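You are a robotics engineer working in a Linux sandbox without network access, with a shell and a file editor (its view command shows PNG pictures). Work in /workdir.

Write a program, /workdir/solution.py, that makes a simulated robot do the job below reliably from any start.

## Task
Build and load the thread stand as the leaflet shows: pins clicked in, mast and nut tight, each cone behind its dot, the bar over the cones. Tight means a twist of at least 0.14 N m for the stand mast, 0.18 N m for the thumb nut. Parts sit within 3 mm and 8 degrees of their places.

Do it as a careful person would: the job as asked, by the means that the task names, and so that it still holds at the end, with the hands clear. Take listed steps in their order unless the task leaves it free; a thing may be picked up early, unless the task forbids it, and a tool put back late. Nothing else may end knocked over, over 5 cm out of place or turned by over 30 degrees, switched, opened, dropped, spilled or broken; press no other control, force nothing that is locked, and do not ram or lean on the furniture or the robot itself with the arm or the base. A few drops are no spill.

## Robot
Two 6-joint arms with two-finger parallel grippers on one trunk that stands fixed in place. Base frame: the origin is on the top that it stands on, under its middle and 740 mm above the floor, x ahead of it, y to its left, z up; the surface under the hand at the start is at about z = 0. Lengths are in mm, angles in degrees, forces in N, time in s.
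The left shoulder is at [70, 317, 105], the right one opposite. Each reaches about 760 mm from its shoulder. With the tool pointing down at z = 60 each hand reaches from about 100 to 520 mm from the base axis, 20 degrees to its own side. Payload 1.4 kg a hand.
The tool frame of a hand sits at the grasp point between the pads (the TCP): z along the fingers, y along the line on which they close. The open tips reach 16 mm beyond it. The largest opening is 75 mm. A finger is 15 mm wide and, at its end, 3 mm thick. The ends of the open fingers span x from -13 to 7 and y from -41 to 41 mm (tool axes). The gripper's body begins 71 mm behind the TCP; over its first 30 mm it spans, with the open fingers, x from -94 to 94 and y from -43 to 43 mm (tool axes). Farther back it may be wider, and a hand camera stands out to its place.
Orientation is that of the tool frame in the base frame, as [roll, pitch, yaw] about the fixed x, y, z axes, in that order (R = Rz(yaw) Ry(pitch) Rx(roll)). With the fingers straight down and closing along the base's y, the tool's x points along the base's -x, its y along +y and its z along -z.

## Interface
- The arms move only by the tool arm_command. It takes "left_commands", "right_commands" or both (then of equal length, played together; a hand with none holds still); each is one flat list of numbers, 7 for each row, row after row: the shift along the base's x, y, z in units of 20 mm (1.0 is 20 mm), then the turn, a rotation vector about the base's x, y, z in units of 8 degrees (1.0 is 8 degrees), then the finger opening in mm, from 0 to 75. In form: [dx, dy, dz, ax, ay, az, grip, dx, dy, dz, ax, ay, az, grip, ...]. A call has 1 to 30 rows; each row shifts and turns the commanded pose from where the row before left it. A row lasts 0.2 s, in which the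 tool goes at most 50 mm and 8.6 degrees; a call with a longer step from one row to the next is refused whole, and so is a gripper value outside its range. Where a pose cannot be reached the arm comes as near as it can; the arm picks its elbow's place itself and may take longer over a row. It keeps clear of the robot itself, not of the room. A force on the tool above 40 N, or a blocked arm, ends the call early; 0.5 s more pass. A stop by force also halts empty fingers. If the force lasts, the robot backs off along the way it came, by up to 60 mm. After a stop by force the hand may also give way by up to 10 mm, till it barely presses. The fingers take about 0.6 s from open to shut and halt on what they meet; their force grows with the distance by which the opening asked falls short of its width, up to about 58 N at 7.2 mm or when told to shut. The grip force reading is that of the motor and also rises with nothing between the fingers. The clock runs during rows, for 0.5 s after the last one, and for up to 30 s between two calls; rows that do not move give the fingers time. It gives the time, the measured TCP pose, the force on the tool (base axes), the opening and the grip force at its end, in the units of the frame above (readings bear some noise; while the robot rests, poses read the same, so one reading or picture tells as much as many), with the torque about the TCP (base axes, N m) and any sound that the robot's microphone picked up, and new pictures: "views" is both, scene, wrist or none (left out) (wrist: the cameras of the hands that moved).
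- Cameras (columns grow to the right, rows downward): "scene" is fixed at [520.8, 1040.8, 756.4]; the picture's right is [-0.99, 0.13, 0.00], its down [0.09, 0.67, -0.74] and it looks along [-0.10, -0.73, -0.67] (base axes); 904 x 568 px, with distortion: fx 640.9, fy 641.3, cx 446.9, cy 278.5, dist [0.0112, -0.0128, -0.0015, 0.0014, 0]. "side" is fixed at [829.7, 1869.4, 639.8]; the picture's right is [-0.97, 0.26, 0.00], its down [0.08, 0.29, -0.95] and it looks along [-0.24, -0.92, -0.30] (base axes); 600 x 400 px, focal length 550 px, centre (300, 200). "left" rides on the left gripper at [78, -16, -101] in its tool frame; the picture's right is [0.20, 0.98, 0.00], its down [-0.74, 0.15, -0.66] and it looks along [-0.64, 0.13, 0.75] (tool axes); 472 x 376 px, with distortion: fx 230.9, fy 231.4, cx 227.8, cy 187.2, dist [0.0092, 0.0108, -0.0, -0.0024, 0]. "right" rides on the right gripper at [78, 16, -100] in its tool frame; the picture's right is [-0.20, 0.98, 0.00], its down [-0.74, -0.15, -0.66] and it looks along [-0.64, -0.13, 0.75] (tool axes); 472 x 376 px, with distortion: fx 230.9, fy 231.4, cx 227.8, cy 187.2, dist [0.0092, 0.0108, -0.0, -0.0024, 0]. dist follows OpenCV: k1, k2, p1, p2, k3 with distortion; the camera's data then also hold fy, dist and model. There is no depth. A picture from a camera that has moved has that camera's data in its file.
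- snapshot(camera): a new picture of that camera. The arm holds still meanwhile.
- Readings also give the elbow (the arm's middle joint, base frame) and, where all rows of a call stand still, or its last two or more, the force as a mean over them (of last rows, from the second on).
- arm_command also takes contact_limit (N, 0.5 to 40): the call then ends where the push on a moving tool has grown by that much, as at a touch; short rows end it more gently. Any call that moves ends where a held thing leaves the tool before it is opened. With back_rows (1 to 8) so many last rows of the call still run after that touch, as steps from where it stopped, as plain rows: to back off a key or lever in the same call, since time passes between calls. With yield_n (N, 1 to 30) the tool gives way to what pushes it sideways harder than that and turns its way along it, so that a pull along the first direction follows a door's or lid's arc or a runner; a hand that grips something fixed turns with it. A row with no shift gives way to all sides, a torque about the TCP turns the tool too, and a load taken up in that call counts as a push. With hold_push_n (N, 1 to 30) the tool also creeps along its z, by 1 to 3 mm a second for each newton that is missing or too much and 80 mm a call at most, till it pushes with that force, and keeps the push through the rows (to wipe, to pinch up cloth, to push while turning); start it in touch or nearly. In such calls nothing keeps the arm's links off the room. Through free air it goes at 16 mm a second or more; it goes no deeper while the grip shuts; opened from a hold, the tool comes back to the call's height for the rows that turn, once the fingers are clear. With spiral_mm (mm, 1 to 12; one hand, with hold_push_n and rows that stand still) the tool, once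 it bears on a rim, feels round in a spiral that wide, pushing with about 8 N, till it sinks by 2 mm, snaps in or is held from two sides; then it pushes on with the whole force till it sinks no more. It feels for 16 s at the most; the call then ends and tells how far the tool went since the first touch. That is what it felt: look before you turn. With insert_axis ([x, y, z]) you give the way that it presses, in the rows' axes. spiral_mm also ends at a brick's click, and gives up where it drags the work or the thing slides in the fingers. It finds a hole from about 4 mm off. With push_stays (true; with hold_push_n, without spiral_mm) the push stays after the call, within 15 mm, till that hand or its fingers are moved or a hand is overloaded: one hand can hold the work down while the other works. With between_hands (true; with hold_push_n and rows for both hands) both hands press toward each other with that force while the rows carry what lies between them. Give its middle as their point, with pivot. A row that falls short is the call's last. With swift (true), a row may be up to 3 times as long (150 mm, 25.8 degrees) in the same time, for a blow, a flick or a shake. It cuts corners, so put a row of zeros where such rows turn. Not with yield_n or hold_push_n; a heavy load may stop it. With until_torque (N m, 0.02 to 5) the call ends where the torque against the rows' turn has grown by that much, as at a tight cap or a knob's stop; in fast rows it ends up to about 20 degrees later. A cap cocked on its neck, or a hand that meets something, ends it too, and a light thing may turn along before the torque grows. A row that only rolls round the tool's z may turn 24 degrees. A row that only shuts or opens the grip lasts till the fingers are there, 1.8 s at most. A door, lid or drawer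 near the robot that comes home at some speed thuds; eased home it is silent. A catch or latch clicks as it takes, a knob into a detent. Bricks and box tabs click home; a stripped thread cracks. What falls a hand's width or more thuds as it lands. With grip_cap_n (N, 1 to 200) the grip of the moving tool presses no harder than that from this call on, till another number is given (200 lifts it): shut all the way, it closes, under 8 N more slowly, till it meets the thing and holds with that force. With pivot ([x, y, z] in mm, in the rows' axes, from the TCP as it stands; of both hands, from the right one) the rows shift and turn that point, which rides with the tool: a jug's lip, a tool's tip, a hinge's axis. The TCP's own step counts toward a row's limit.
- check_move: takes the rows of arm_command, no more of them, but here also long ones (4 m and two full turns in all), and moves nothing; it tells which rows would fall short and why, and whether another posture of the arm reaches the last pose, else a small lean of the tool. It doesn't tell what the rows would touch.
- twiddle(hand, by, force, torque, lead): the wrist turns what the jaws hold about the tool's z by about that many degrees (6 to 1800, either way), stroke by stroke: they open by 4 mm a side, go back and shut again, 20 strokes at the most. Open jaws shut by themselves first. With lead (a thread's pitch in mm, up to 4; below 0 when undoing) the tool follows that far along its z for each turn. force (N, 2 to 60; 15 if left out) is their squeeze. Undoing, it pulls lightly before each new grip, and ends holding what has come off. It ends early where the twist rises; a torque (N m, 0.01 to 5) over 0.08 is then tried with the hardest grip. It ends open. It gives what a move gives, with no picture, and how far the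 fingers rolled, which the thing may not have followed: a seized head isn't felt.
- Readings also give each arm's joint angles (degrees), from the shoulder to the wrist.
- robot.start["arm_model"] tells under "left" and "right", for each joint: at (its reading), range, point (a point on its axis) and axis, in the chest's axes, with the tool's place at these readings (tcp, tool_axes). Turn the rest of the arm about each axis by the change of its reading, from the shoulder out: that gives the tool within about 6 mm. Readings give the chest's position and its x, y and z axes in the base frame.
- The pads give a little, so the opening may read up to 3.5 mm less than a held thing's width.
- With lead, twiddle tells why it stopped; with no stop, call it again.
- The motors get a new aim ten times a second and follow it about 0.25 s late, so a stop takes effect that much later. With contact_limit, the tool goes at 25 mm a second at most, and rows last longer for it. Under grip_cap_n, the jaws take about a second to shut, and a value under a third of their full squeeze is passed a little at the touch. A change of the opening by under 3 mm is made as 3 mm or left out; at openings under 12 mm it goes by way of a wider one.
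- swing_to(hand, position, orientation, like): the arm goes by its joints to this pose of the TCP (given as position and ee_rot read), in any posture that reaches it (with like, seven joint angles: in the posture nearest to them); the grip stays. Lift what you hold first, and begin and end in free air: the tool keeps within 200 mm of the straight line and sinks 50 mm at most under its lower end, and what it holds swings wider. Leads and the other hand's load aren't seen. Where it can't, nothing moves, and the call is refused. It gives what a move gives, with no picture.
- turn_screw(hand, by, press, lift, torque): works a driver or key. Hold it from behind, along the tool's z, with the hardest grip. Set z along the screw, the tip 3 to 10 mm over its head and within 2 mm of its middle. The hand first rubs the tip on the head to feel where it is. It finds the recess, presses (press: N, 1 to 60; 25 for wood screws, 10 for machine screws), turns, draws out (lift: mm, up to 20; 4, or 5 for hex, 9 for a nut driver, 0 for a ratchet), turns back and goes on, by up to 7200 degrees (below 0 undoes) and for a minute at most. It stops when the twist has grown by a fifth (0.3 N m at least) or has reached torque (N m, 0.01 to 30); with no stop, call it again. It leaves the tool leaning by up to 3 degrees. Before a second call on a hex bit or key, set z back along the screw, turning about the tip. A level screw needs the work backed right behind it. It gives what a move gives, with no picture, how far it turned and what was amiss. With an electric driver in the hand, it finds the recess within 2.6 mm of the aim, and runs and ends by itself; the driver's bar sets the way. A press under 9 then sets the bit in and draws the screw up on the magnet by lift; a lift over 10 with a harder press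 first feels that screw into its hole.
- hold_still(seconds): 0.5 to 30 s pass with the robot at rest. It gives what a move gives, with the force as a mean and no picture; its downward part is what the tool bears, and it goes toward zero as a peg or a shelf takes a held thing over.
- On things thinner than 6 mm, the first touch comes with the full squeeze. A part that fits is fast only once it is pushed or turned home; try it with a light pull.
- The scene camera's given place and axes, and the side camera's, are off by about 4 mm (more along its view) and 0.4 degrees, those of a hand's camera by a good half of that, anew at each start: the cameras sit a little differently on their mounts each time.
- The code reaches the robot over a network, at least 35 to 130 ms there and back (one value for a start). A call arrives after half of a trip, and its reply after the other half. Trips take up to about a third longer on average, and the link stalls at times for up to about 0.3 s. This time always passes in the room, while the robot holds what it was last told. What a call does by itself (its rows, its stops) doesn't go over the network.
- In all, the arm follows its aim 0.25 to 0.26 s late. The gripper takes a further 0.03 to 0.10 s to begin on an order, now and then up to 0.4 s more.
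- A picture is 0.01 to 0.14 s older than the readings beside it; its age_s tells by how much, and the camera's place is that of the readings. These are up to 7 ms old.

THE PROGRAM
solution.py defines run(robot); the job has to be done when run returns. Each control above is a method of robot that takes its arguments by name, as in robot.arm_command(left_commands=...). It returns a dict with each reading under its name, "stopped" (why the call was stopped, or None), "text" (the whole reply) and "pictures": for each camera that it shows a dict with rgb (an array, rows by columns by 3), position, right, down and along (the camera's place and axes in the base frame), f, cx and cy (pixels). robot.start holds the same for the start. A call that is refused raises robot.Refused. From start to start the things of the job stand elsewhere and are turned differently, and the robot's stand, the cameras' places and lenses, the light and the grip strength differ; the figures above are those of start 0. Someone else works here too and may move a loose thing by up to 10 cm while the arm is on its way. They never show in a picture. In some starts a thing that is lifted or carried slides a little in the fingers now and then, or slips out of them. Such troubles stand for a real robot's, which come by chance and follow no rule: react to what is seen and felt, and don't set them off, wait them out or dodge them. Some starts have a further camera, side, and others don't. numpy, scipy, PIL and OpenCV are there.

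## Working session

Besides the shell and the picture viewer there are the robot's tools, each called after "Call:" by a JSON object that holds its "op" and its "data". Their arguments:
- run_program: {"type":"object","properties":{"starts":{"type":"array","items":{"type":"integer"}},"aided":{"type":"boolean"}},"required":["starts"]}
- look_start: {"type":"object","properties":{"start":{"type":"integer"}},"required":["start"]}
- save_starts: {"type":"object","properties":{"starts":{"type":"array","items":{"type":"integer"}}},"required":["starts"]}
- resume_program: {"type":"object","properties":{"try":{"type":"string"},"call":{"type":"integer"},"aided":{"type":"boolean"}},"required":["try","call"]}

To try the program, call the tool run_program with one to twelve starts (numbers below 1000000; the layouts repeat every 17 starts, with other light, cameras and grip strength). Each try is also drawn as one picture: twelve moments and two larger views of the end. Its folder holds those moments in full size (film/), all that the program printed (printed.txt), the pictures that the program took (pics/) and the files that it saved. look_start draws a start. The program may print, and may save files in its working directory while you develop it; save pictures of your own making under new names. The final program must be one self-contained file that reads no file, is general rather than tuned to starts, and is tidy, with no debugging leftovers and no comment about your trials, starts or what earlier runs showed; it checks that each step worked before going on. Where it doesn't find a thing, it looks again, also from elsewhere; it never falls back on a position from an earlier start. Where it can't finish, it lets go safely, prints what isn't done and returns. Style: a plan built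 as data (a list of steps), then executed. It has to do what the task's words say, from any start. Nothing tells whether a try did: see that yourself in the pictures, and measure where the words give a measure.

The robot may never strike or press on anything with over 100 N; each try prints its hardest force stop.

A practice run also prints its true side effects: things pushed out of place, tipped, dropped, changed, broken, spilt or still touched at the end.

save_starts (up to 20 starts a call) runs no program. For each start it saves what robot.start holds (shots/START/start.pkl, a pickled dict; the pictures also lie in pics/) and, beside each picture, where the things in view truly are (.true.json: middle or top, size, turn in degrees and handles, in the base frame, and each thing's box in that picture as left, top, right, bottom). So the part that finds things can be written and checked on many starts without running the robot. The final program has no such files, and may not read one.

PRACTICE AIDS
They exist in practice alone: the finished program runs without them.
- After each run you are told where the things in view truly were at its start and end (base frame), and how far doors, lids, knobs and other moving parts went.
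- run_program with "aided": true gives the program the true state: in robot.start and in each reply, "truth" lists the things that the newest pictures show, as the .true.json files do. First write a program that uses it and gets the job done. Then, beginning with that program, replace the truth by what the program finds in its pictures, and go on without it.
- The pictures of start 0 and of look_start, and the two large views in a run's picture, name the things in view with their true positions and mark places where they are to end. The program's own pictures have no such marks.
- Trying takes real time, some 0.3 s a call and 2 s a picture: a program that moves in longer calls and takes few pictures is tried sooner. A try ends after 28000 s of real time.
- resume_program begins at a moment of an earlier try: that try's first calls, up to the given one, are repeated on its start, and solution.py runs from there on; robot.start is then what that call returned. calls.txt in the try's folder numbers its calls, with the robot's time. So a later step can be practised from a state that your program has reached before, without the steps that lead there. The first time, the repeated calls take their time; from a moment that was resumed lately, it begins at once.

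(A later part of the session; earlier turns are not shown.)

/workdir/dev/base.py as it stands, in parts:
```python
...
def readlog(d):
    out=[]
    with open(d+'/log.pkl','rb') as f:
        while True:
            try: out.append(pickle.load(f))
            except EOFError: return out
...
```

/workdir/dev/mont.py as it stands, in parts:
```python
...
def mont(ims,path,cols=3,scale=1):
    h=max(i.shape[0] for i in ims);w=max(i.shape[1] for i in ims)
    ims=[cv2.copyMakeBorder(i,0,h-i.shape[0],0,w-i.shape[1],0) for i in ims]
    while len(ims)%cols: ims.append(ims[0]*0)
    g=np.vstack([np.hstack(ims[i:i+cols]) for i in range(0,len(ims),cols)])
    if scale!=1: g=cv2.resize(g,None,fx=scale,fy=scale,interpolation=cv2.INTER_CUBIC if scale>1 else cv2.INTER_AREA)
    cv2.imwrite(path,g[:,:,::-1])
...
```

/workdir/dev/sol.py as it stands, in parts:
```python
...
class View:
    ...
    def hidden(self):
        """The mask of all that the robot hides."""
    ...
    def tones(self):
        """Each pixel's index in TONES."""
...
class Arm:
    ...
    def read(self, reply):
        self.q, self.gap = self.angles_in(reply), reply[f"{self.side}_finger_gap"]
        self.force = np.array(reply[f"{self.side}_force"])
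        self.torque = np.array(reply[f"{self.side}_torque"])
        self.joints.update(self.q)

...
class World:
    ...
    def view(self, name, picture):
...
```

```bash
cd /workdir && cat dev/vt.py dev/mont.py dev/fake.py tmp/e1.py tmp/t10.py; ls runs runs/005_start0 runs/005_start0/pics | head -80
```

```text
import sys;sys.path.insert(0,'/workdir/dev')
import json,glob,pickle,time
from sol import *
from base import readlog
from mont import mont,lab
np.set_printoptions(precision=2,suppress=True,linewidth=170)
KIND={'cone holder':'holder','overlock cone':'cone','guide bar':'bar','pin cushion':'cushion','spool pin':'pin','stand mast':'mast','thumb nut':'nut'}
def truth(n):
    out=[]
    for f in glob.glob(f'/workdir/shots/{n}/pics/*.true.json'):
        for t in json.load(open(f))['things']:
            if not any(o['name']==t['name'] and norm(np.array(o['centre'])-t['centre'])<3 for o in out): out.append(t)
    return out
class H:
    def __init__(s,b,side,start):
        s.side=side;s.joints=Joints(b,side,s.rd(start));s.take(start)
        s.tool=Frame(b,s.joints,pose(),spread(3,3,3,3))
        s.mount=Frame(b,s.tool,inv(s.joints.pose())@camera_pose(start['pictures'][side]),spread(2,3.5,.25,.25))
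    def rd(s,r): return inverse(s.side,pose(r[s.side+'_position'],Rotation.from_euler('xyz',r[s.side+'_ee_rot'],degrees=True).as_matrix()))[0]
    def take(s,r):
        s.q=s.rd(r);s.gap=r[s.side+'_finger_gap'];s.joints.update(s.q)
    def balls(s):
        T,p,a=forward(s.side,s.q);hb=hand_balls(s.side,s.gap)
        return np.vstack([np.c_[carry(s.tool.pose(),hb[:,:3]),hb[:,3]],link_balls(p,a,s.side)[0],foot_balls(s.side)])
def draw(view,things,scale=3,others=None,im=None):
    if im is None: im=cv2.resize(view.raw,None,fx=scale,fy=scale,interpolation=cv2.INTER_CUBIC)
    for t in things:
        e=Edges(view,[t],[o for o in (others or things) if o.shape])
        if not len(e): continue
        uv=view.project(e.points());_,off,w=e.search(2)
        for p,o,ww in zip(uv,off,w):
            c=(0,255,0) if abs(o)<1.1 and ww>.3 else (255,0,255)
            cv2.circle(im,tuple(((p+.5)*scale-.5).round().astype(int).tolist()),1,c,-1)
    return im
def mkview(pic,name,hands,fixed):
    if name in hands:
        h=hands[name];o=hands['left' if name=='right' else 'right']
        v=View(pic,h.mount,np.vstack([o.balls(),POLE_BALLS]))
        v.cover([carry(h.tool.pose(),p) for p in hand_outlines(name,h.gap)])
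    else:
        v=View(pic,fixed[name],np.vstack([h.balls() for h in hands.values()]+[POLE_BALLS]))
    v.raw=pic['rgb'];v.balance(np.ones(3));return v
def setup(start):
    b=Belief();hands={s:H(b,s,start) for s in SIGN}
    fixed={n:Frame(b,None,camera_pose(p),spread(4,6,.4,.4)) for n,p in start['pictures'].items() if n not in SIGN}
    return b,hands,fixed
import sys;sys.path.insert(0,'/workdir/dev')
from base import *
def mont(ims,path,cols=3,scale=1):
    h=max(i.shape[0] for i in ims);w=max(i.shape[1] for i in ims)
    ims=[cv2.copyMakeBorder(i,0,h-i.shape[0],0,w-i.shape[1],0) for i in ims]
    while len(ims)%cols: ims.append(ims[0]*0)
    g=np.vstack([np.hstack(ims[i:i+cols]) for i in range(0,len(ims),cols)])
    if scale!=1: g=cv2.resize(g,None,fx=scale,fy=scale,interpolation=cv2.INTER_CUBIC if scale>1 else cv2.INTER_AREA)
    cv2.imwrite(path,g[:,:,::-1])
def lab(im,t):
    im=im.copy();cv2.putText(im,str(t),(4,18),0,.6,(255,255,0),2);return im
if __name__=='__main__':
    L=readlog(sys.argv[1]);cam=sys.argv[2];a,b=int(sys.argv[3]),int(sys.argv[4])
    ims=[lab(p['rgb'],i) for i,e in enumerate(L) for c,p in e[2].get('pictures',{}).items() if c in cam.split(',') and a<=i<=b]
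    mont(ims,'tmp/m.png',int(sys.argv[5]) if len(sys.argv)>5 else 4,float(sys.argv[6]) if len(sys.argv)>6 else 1)
import sys;sys.path.insert(0,'/workdir');sys.path.insert(0,'/workdir/dev')
import pickle,os,numpy as np
import solution as S
class Fake:
    class Refused(Exception): pass
    def __init__(s,n):
        s.start=pickle.load(open(f'/workdir/shots/{n}/start.pkl','rb'));s.r={k:v for k,v in s.start.items() if k!='pictures'}
    def snapshot(s,camera): return dict(stopped=None,text='',pictures={camera:{**s.start['pictures'][camera],'rgb':s.start['pictures'][camera]['rgb']*0+100}})
    def arm_command(s,**k):
        for side in S.SIGN:
            rows=np.reshape(k.get(side+'_commands',[]),(-1,7));assert len(rows)<=30
            for x in rows:
                assert S.norm(x[:3])*20<=50 and S.norm(x[3:6])*8<=8.6,x
                s.r[side+'_position']=np.array(s.r[side+'_position'])+x[:3]*20
                s.r[side+'_ee_rot']=(S.Rotation.from_rotvec(x[3:6]*8,degrees=True)*S.Rotation.from_euler('xyz',s.r[side+'_ee_rot'],degrees=True)).as_euler('xyz',degrees=True)
                s.r[side+'_finger_gap']=x[6];s.r['t']+=.2
            q=S.inverse(side,S.pose(s.r[side+'_position'],S.Rotation.from_euler('xyz',s.r[side+'_ee_rot'],degrees=True).as_matrix()))[0]
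            s.r[side+'_joint angles']=np.insert(q,2,0)
        return dict(s.r)
if __name__=='__main__':
    os.chdir('/workdir/tmp');S.run(Fake(int(sys.argv[1])))
def run(robot):
    r=Log(robot);w=Mover(r)
    V=[w.view('scene',r.start['pictures']['scene'])]
    w.plate=pl=w.discover(V,'plate')
    ea=w.add('easel',None,pl.pose()@pose((250,-55,0)),spread(25,0,0,4));lf=w.add('leaflet',ea,LEAFLET_ON_EASEL,spread(1,1,.5,.1))
    print(w.trial(V,[lf],.45,100))
    for arm in w.arms.values(): w.rise(arm)
    V.append(w.look('scene'))
    x,y=np.meshgrid(np.arange(-380,330,40.),np.arange(-520,600,40.))
    P=carry(pl.pose(),np.c_[x.ravel(),y.ravel(),0*x.ravel()])
    P=P[(P[:,0]>40)&np.any([norm(P-arm_base(s))<740 for s in SIGN],0)&(ea.shape.distance(carry(inv(ea.pose()),P))>10)]
    worth=np.ones(len(P))
    for arm in w.arms.values():
        a,q=w.vantage([arm],carry(pl.pose(),[(x,y,10) for x in (-60,60) for y in (-170,-60,60,170)]),np.ones(8),205)
        w.travel(a,q,floor=205);v=w.look(a.side);print(r.n,r.t,a.side,q,a.tool.at(),v.support.values());worth*=1-.8*sight(v.pose(),P)
    for k in range(6):
        t0=time.process_time();a,q=w.vantage(w.arms.values(),P,worth,205);t1=time.process_time()
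        w.travel(a,q,floor=205);v=w.look(a.side);worth*=1-.8*sight(v.pose(),P);print(r.n,r.t,a.side,q,a.tool.at(),v.support.values(),worth.mean(),t1-t0,time.process_time()-t1)
    w.look('scene')
import sys;sys.path.insert(0,'/workdir/dev')
from vt import *
class R: pass
ims=[]
for n in range(0,35):
    r=R();r.start=pickle.load(open(f'shots/{n}/start.pkl','rb'));t0=time.time();w=World(r)
    V=[w.view(c,r.start['pictures'][c]) for c in ['scene']]
    pl=w.discover(V,'plate');t1=time.time()
    ea=w.add('easel',None,pl.pose()@pose((250,-55,0)),spread(25,0,0,4));lf=w.add('leaflet',ea,LEAFLET_ON_EASEL,spread(1,1,.5,.1))
    s=w.trial(V,[lf],.45,100)
    L=inv(pl.pose())@ea.pose()
    out=f'{n} {n%17} plate {pl.at()[:2].round()} {bearing(pl.pose()[:3,0]):.1f} leaf {L[:2,3].round()} {bearing(L[:3,0]):.1f} {s[0]} {s[1]:.2f} |'
    TR=truth(n);t2=time.time()
    for k,c in LOOSE:
        t=w.discover(V,k,c)
        if t is None: out+=f' no-{k}';continue
        d=min([norm(t.at()[:2]-o['centre'][:2]) for o in TR if KIND.get(o['name'])==k]+[999])
        out+=f' {d:.0f}' if d<20 else f' WRONG-{k}{t.at().round()}'
    t=w.discover(V,'rack',riders=IN_RACK)
    if t is None: out+=' no-rack'
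    else:
        m=[o for o in TR if o['name']=='stand mast'][0]
        out+=f" rack {norm(w.all('mast')[0].at()[:2]-m['centre'][:2]):.0f} {wrap(bearing(t.pose()[:3,0])-90-m['yaw']):.0f} {w.trial(V,[x for x in w.things if x is t or x.parent is t])[1]:.2f}"
    print(out,'%.1f %.1f %.1f'%(t1-t0,t2-t1,time.time()-t2))
runs:
003_start1
004_start1
005_start0
005_start1
005_start11
005_start12
005_start14
005_start15
005_start2
005_start4
005_start5
005_start6
005_start8
005_start9

runs/005_start0:
calls.txt
film
film.png
log.pkl
pics
printed.txt
solution.py

runs/005_start0/pics:
000_left.json
000_left.png
000_right.json
000_right.png
000_scene.json
000_scene.png
000_side.json
000_side.png
004_scene.json
004_scene.png
006_left.json
006_left.png
009_right.json
009_right.png
011_right.json
011_right.png
015_left.json
015_left.png
018_left.json
018_left.png
020_left.json
020_left.png
023_right.json
023_right.png
025_left.json
025_left.png
026_scene.json
026_scene.png
```

View /workdir/start0/pics/000_scene.png

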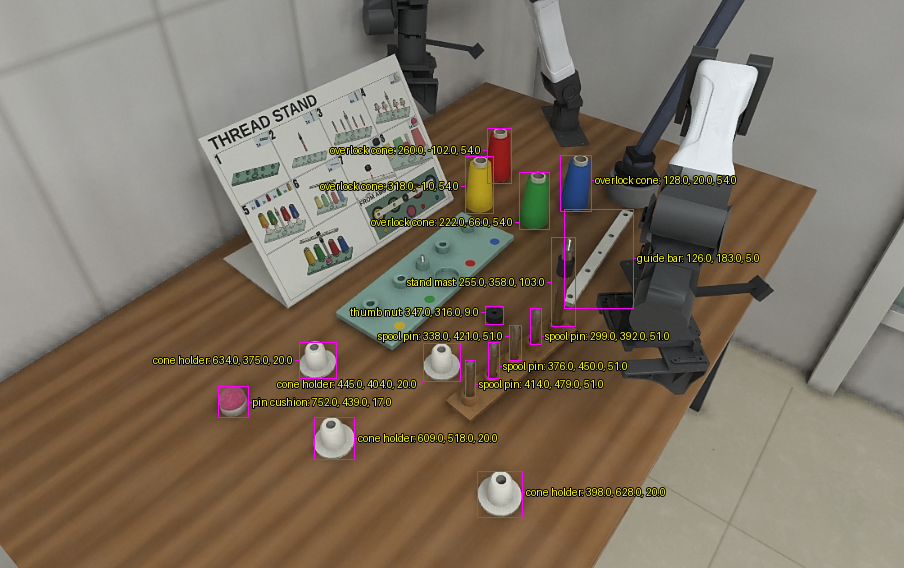

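```bash
cd /workdir && python3 dev/mont.py runs/005_start1 left,right 1 99 3 1 && cat runs/005_start1/printed.txt
```

```text
(150, np.float64(0.8933333333333333))
5 9.5 left [46.02  5.94 68.79 78.17 87.25 -5.36] [295.58  56.01 255.97] dict_values([(335, np.float64(0.8597014925373134)), (118, np.float64(0.9491525423728814))])
7 12.5 right [ 67.57 -18.01  92.62  77.64 105.08  26.31] [172.84 -88.38 250.69] dict_values([(348, np.float64(0.8189655172413793)), (76, np.float64(0.9868421052631579))])
9 14.9 left [ 62.5  -29.76  98.38  78.53  92.21   6.65] [153.67 129.72 256.2 ] dict_values([(332, np.float64(0.7168674698795181)), (87, np.float64(0.9655172413793104))]) 0.7166851578697914 0.07712422000000041 0.06523871999999997
11 18.8 right [-44.21 -22.95  96.18  78.02  80.87 -18.06] [ 225.38 -437.61  247.14] dict_values([(5, np.float64(0.6)), (52, np.float64(0.9615384615384616))]) 0.6410645396086337 0.07852608000000005 0.06082842999999993
13 22.3 left [ 39.58   8.26  68.56  79.06 119.86  51.05] [363.38 113.35 251.57] dict_values([(0, np.float64(0.0)), (39, np.float64(0.6666666666666666))]) 0.5814545482659393 0.0802743699999997 0.06218012000000028
15 26.6 left [81.95 22.56 53.64 65.49 86.61 -1.5 ] [ 121.81 -149.34  244.37] dict_values([(85, np.float64(0.9058823529411765)), (44, np.float64(1.0))]) 0.5224296875826486 0.08242202899999995 0.05313679999999987
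17 30.4 left [ 11.52  -5.17  83.81  69.67  81.01 -11.39] [366.03 221.38 247.32] dict_values([(189, np.float64(0.8518518518518519)), (95, np.float64(0.8736842105263158))]) 0.47855807632756914 0.06914872000000027 0.06522624999999982
19 34.7 right [77.22 -7.5  80.   76.13 89.09 -4.  ] [117.78 -21.21 270.61] dict_values([(77, np.float64(0.6103896103896104)), (0, np.float64(0.0))]) 0.4262387112638056 0.08139429000000042 0.05259942999999989
```

View /workdir/tmp/m.png

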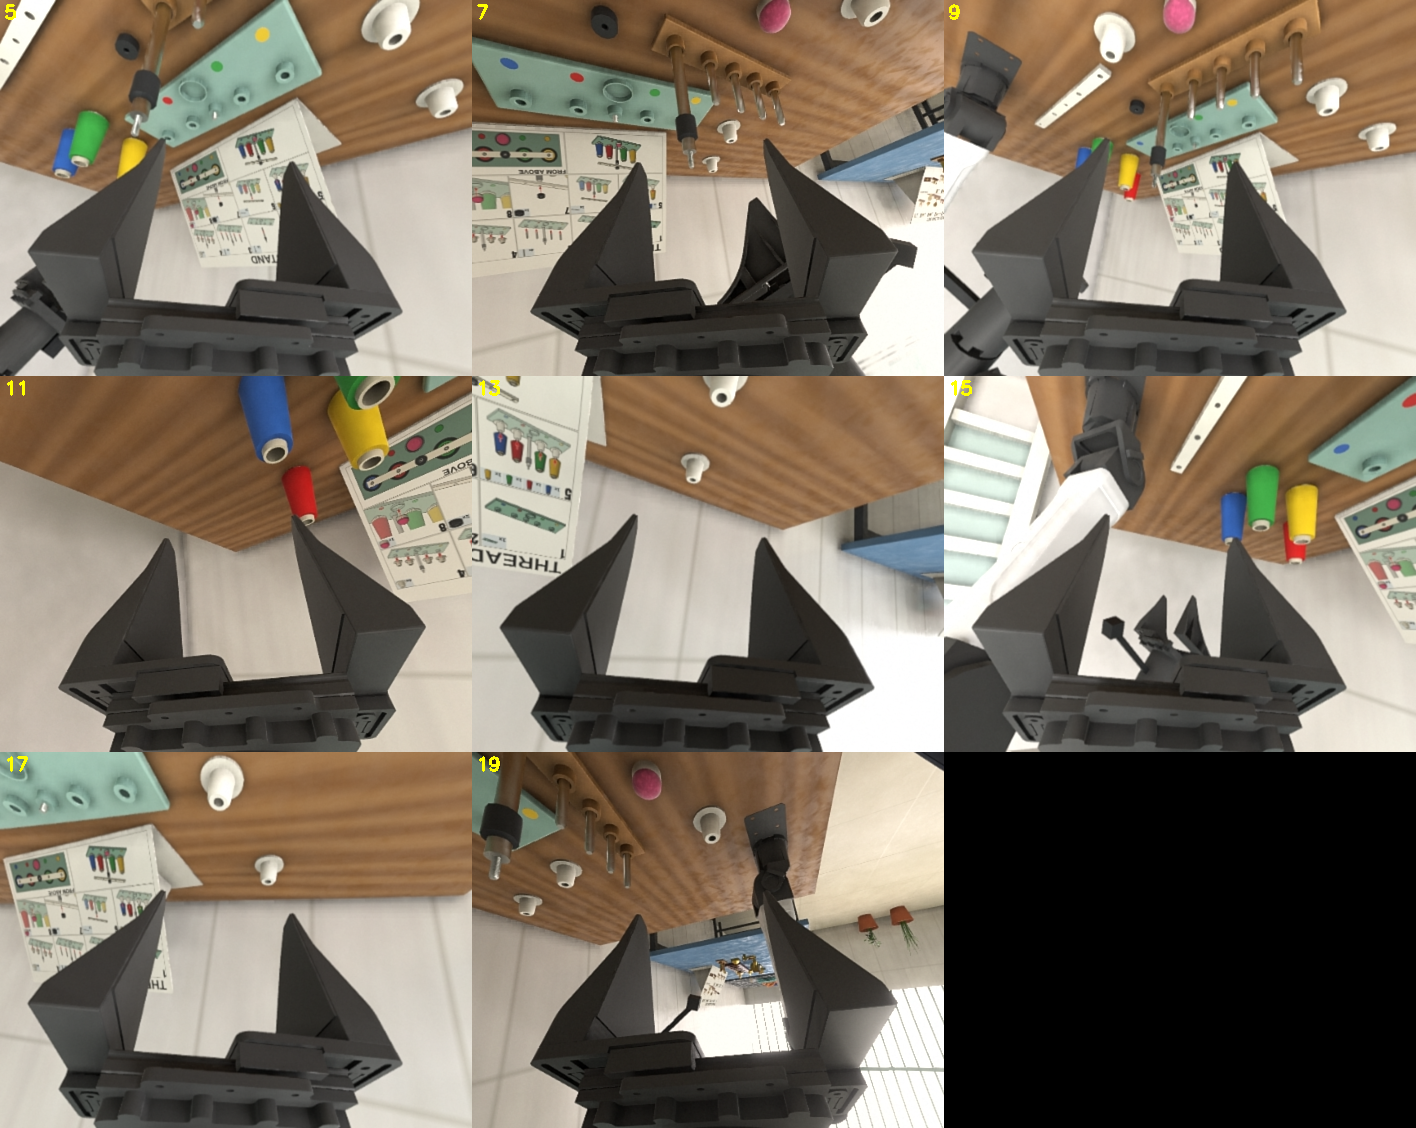

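View /workdir/runs/005_start1/pics/004_scene.png

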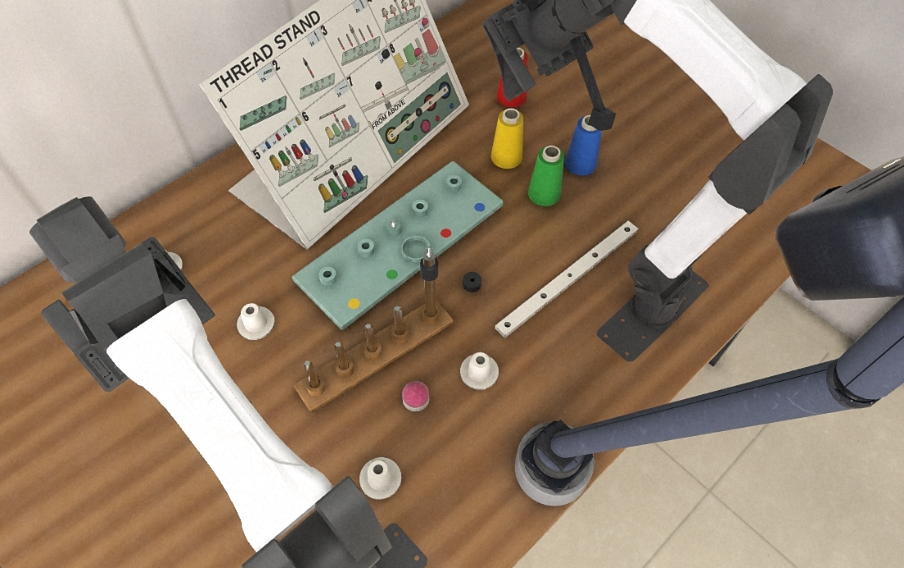

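```bash
cd /workdir && cat > dev/rp.py <<'EOF'
import sys;sys.path.insert(0,'/workdir/dev')
from vt import *
class R: pass
def world_of(L,cls=World):
    r=R();r.start=L[0][2];return cls(r)
def feed(w,e):
    if 'left_position' in e[2]:
        for a in w.arms.values(): a.read(e[2])
def tonepic(v):
    pal=np.array([(128,95,65),(110,110,110),(130,200,180),(230,200,0),(0,160,0),(200,0,0),(0,0,220),(255,100,170),(255,255,255),(0,0,0)],np.uint8)
    im=pal[v.tones()];im[v.hidden()>0]//=2;im[v.hidden()>0,2]+=90;return im
EOF
cat > tmp/t11.py <<'EOF'
import sys;sys.path.insert(0,'/workdir/dev')
from rp import *
ims=[]
for n in (4,6):
    L=readlog(f'runs/005_start{n}');w=world_of(L)
    for e in L[1:5]: feed(w,e)
    v=w.view('scene',L[4][2]['pictures']['scene'])
    ims+=[L[4][2]['pictures']['scene']['rgb'],tonepic(v)]
mont(ims,'tmp/m.png',2,.9)
EOF
OMP_NUM_THREADS=1 python3 tmp/t11.py
```

```text
Traceback (most recent call last):
  File "/workdir/tmp/t11.py", line 7, in <module>
    v=w.view('scene',L[4][2]['pictures']['scene'])
                     ~~~~~~~~~~~~~~~~~~~^^^^^^^^^
KeyError: 'scene'
```

View /workdir/tmp/m.png

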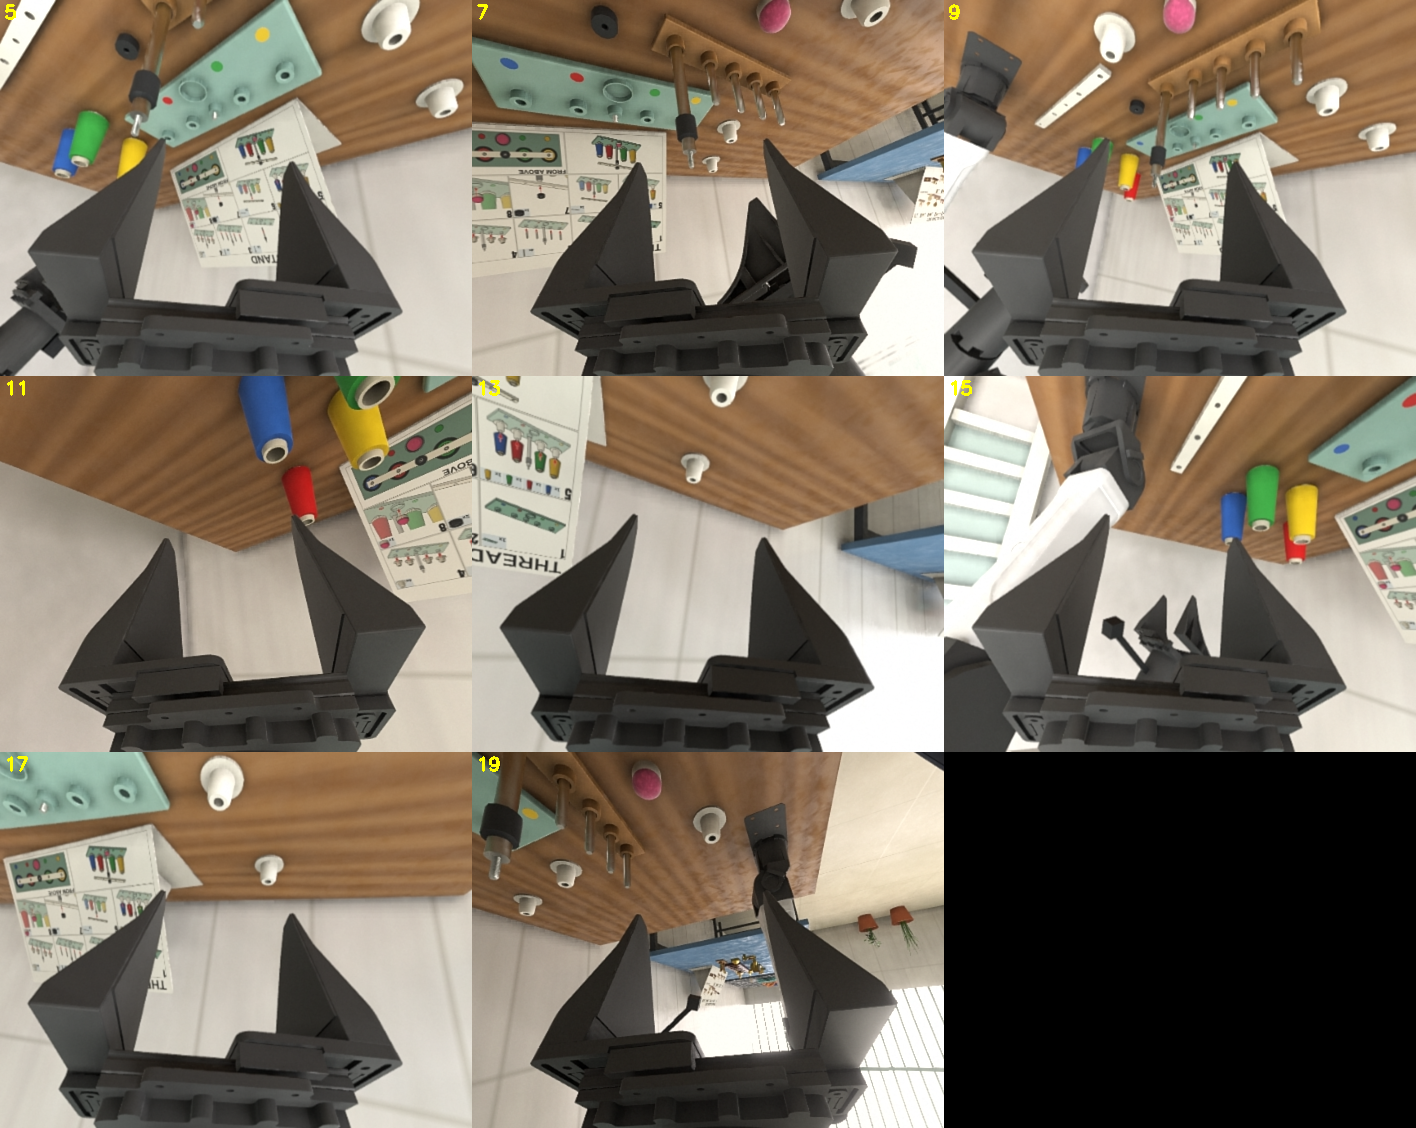

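```bash
cd /workdir && sed -i 's/L\[4\]/L[3]/g; s/L\[1:5\]/L[1:4]/' tmp/t11.py && OMP_NUM_THREADS=1 python3 tmp/t11.py
```

```text
(no output)
```

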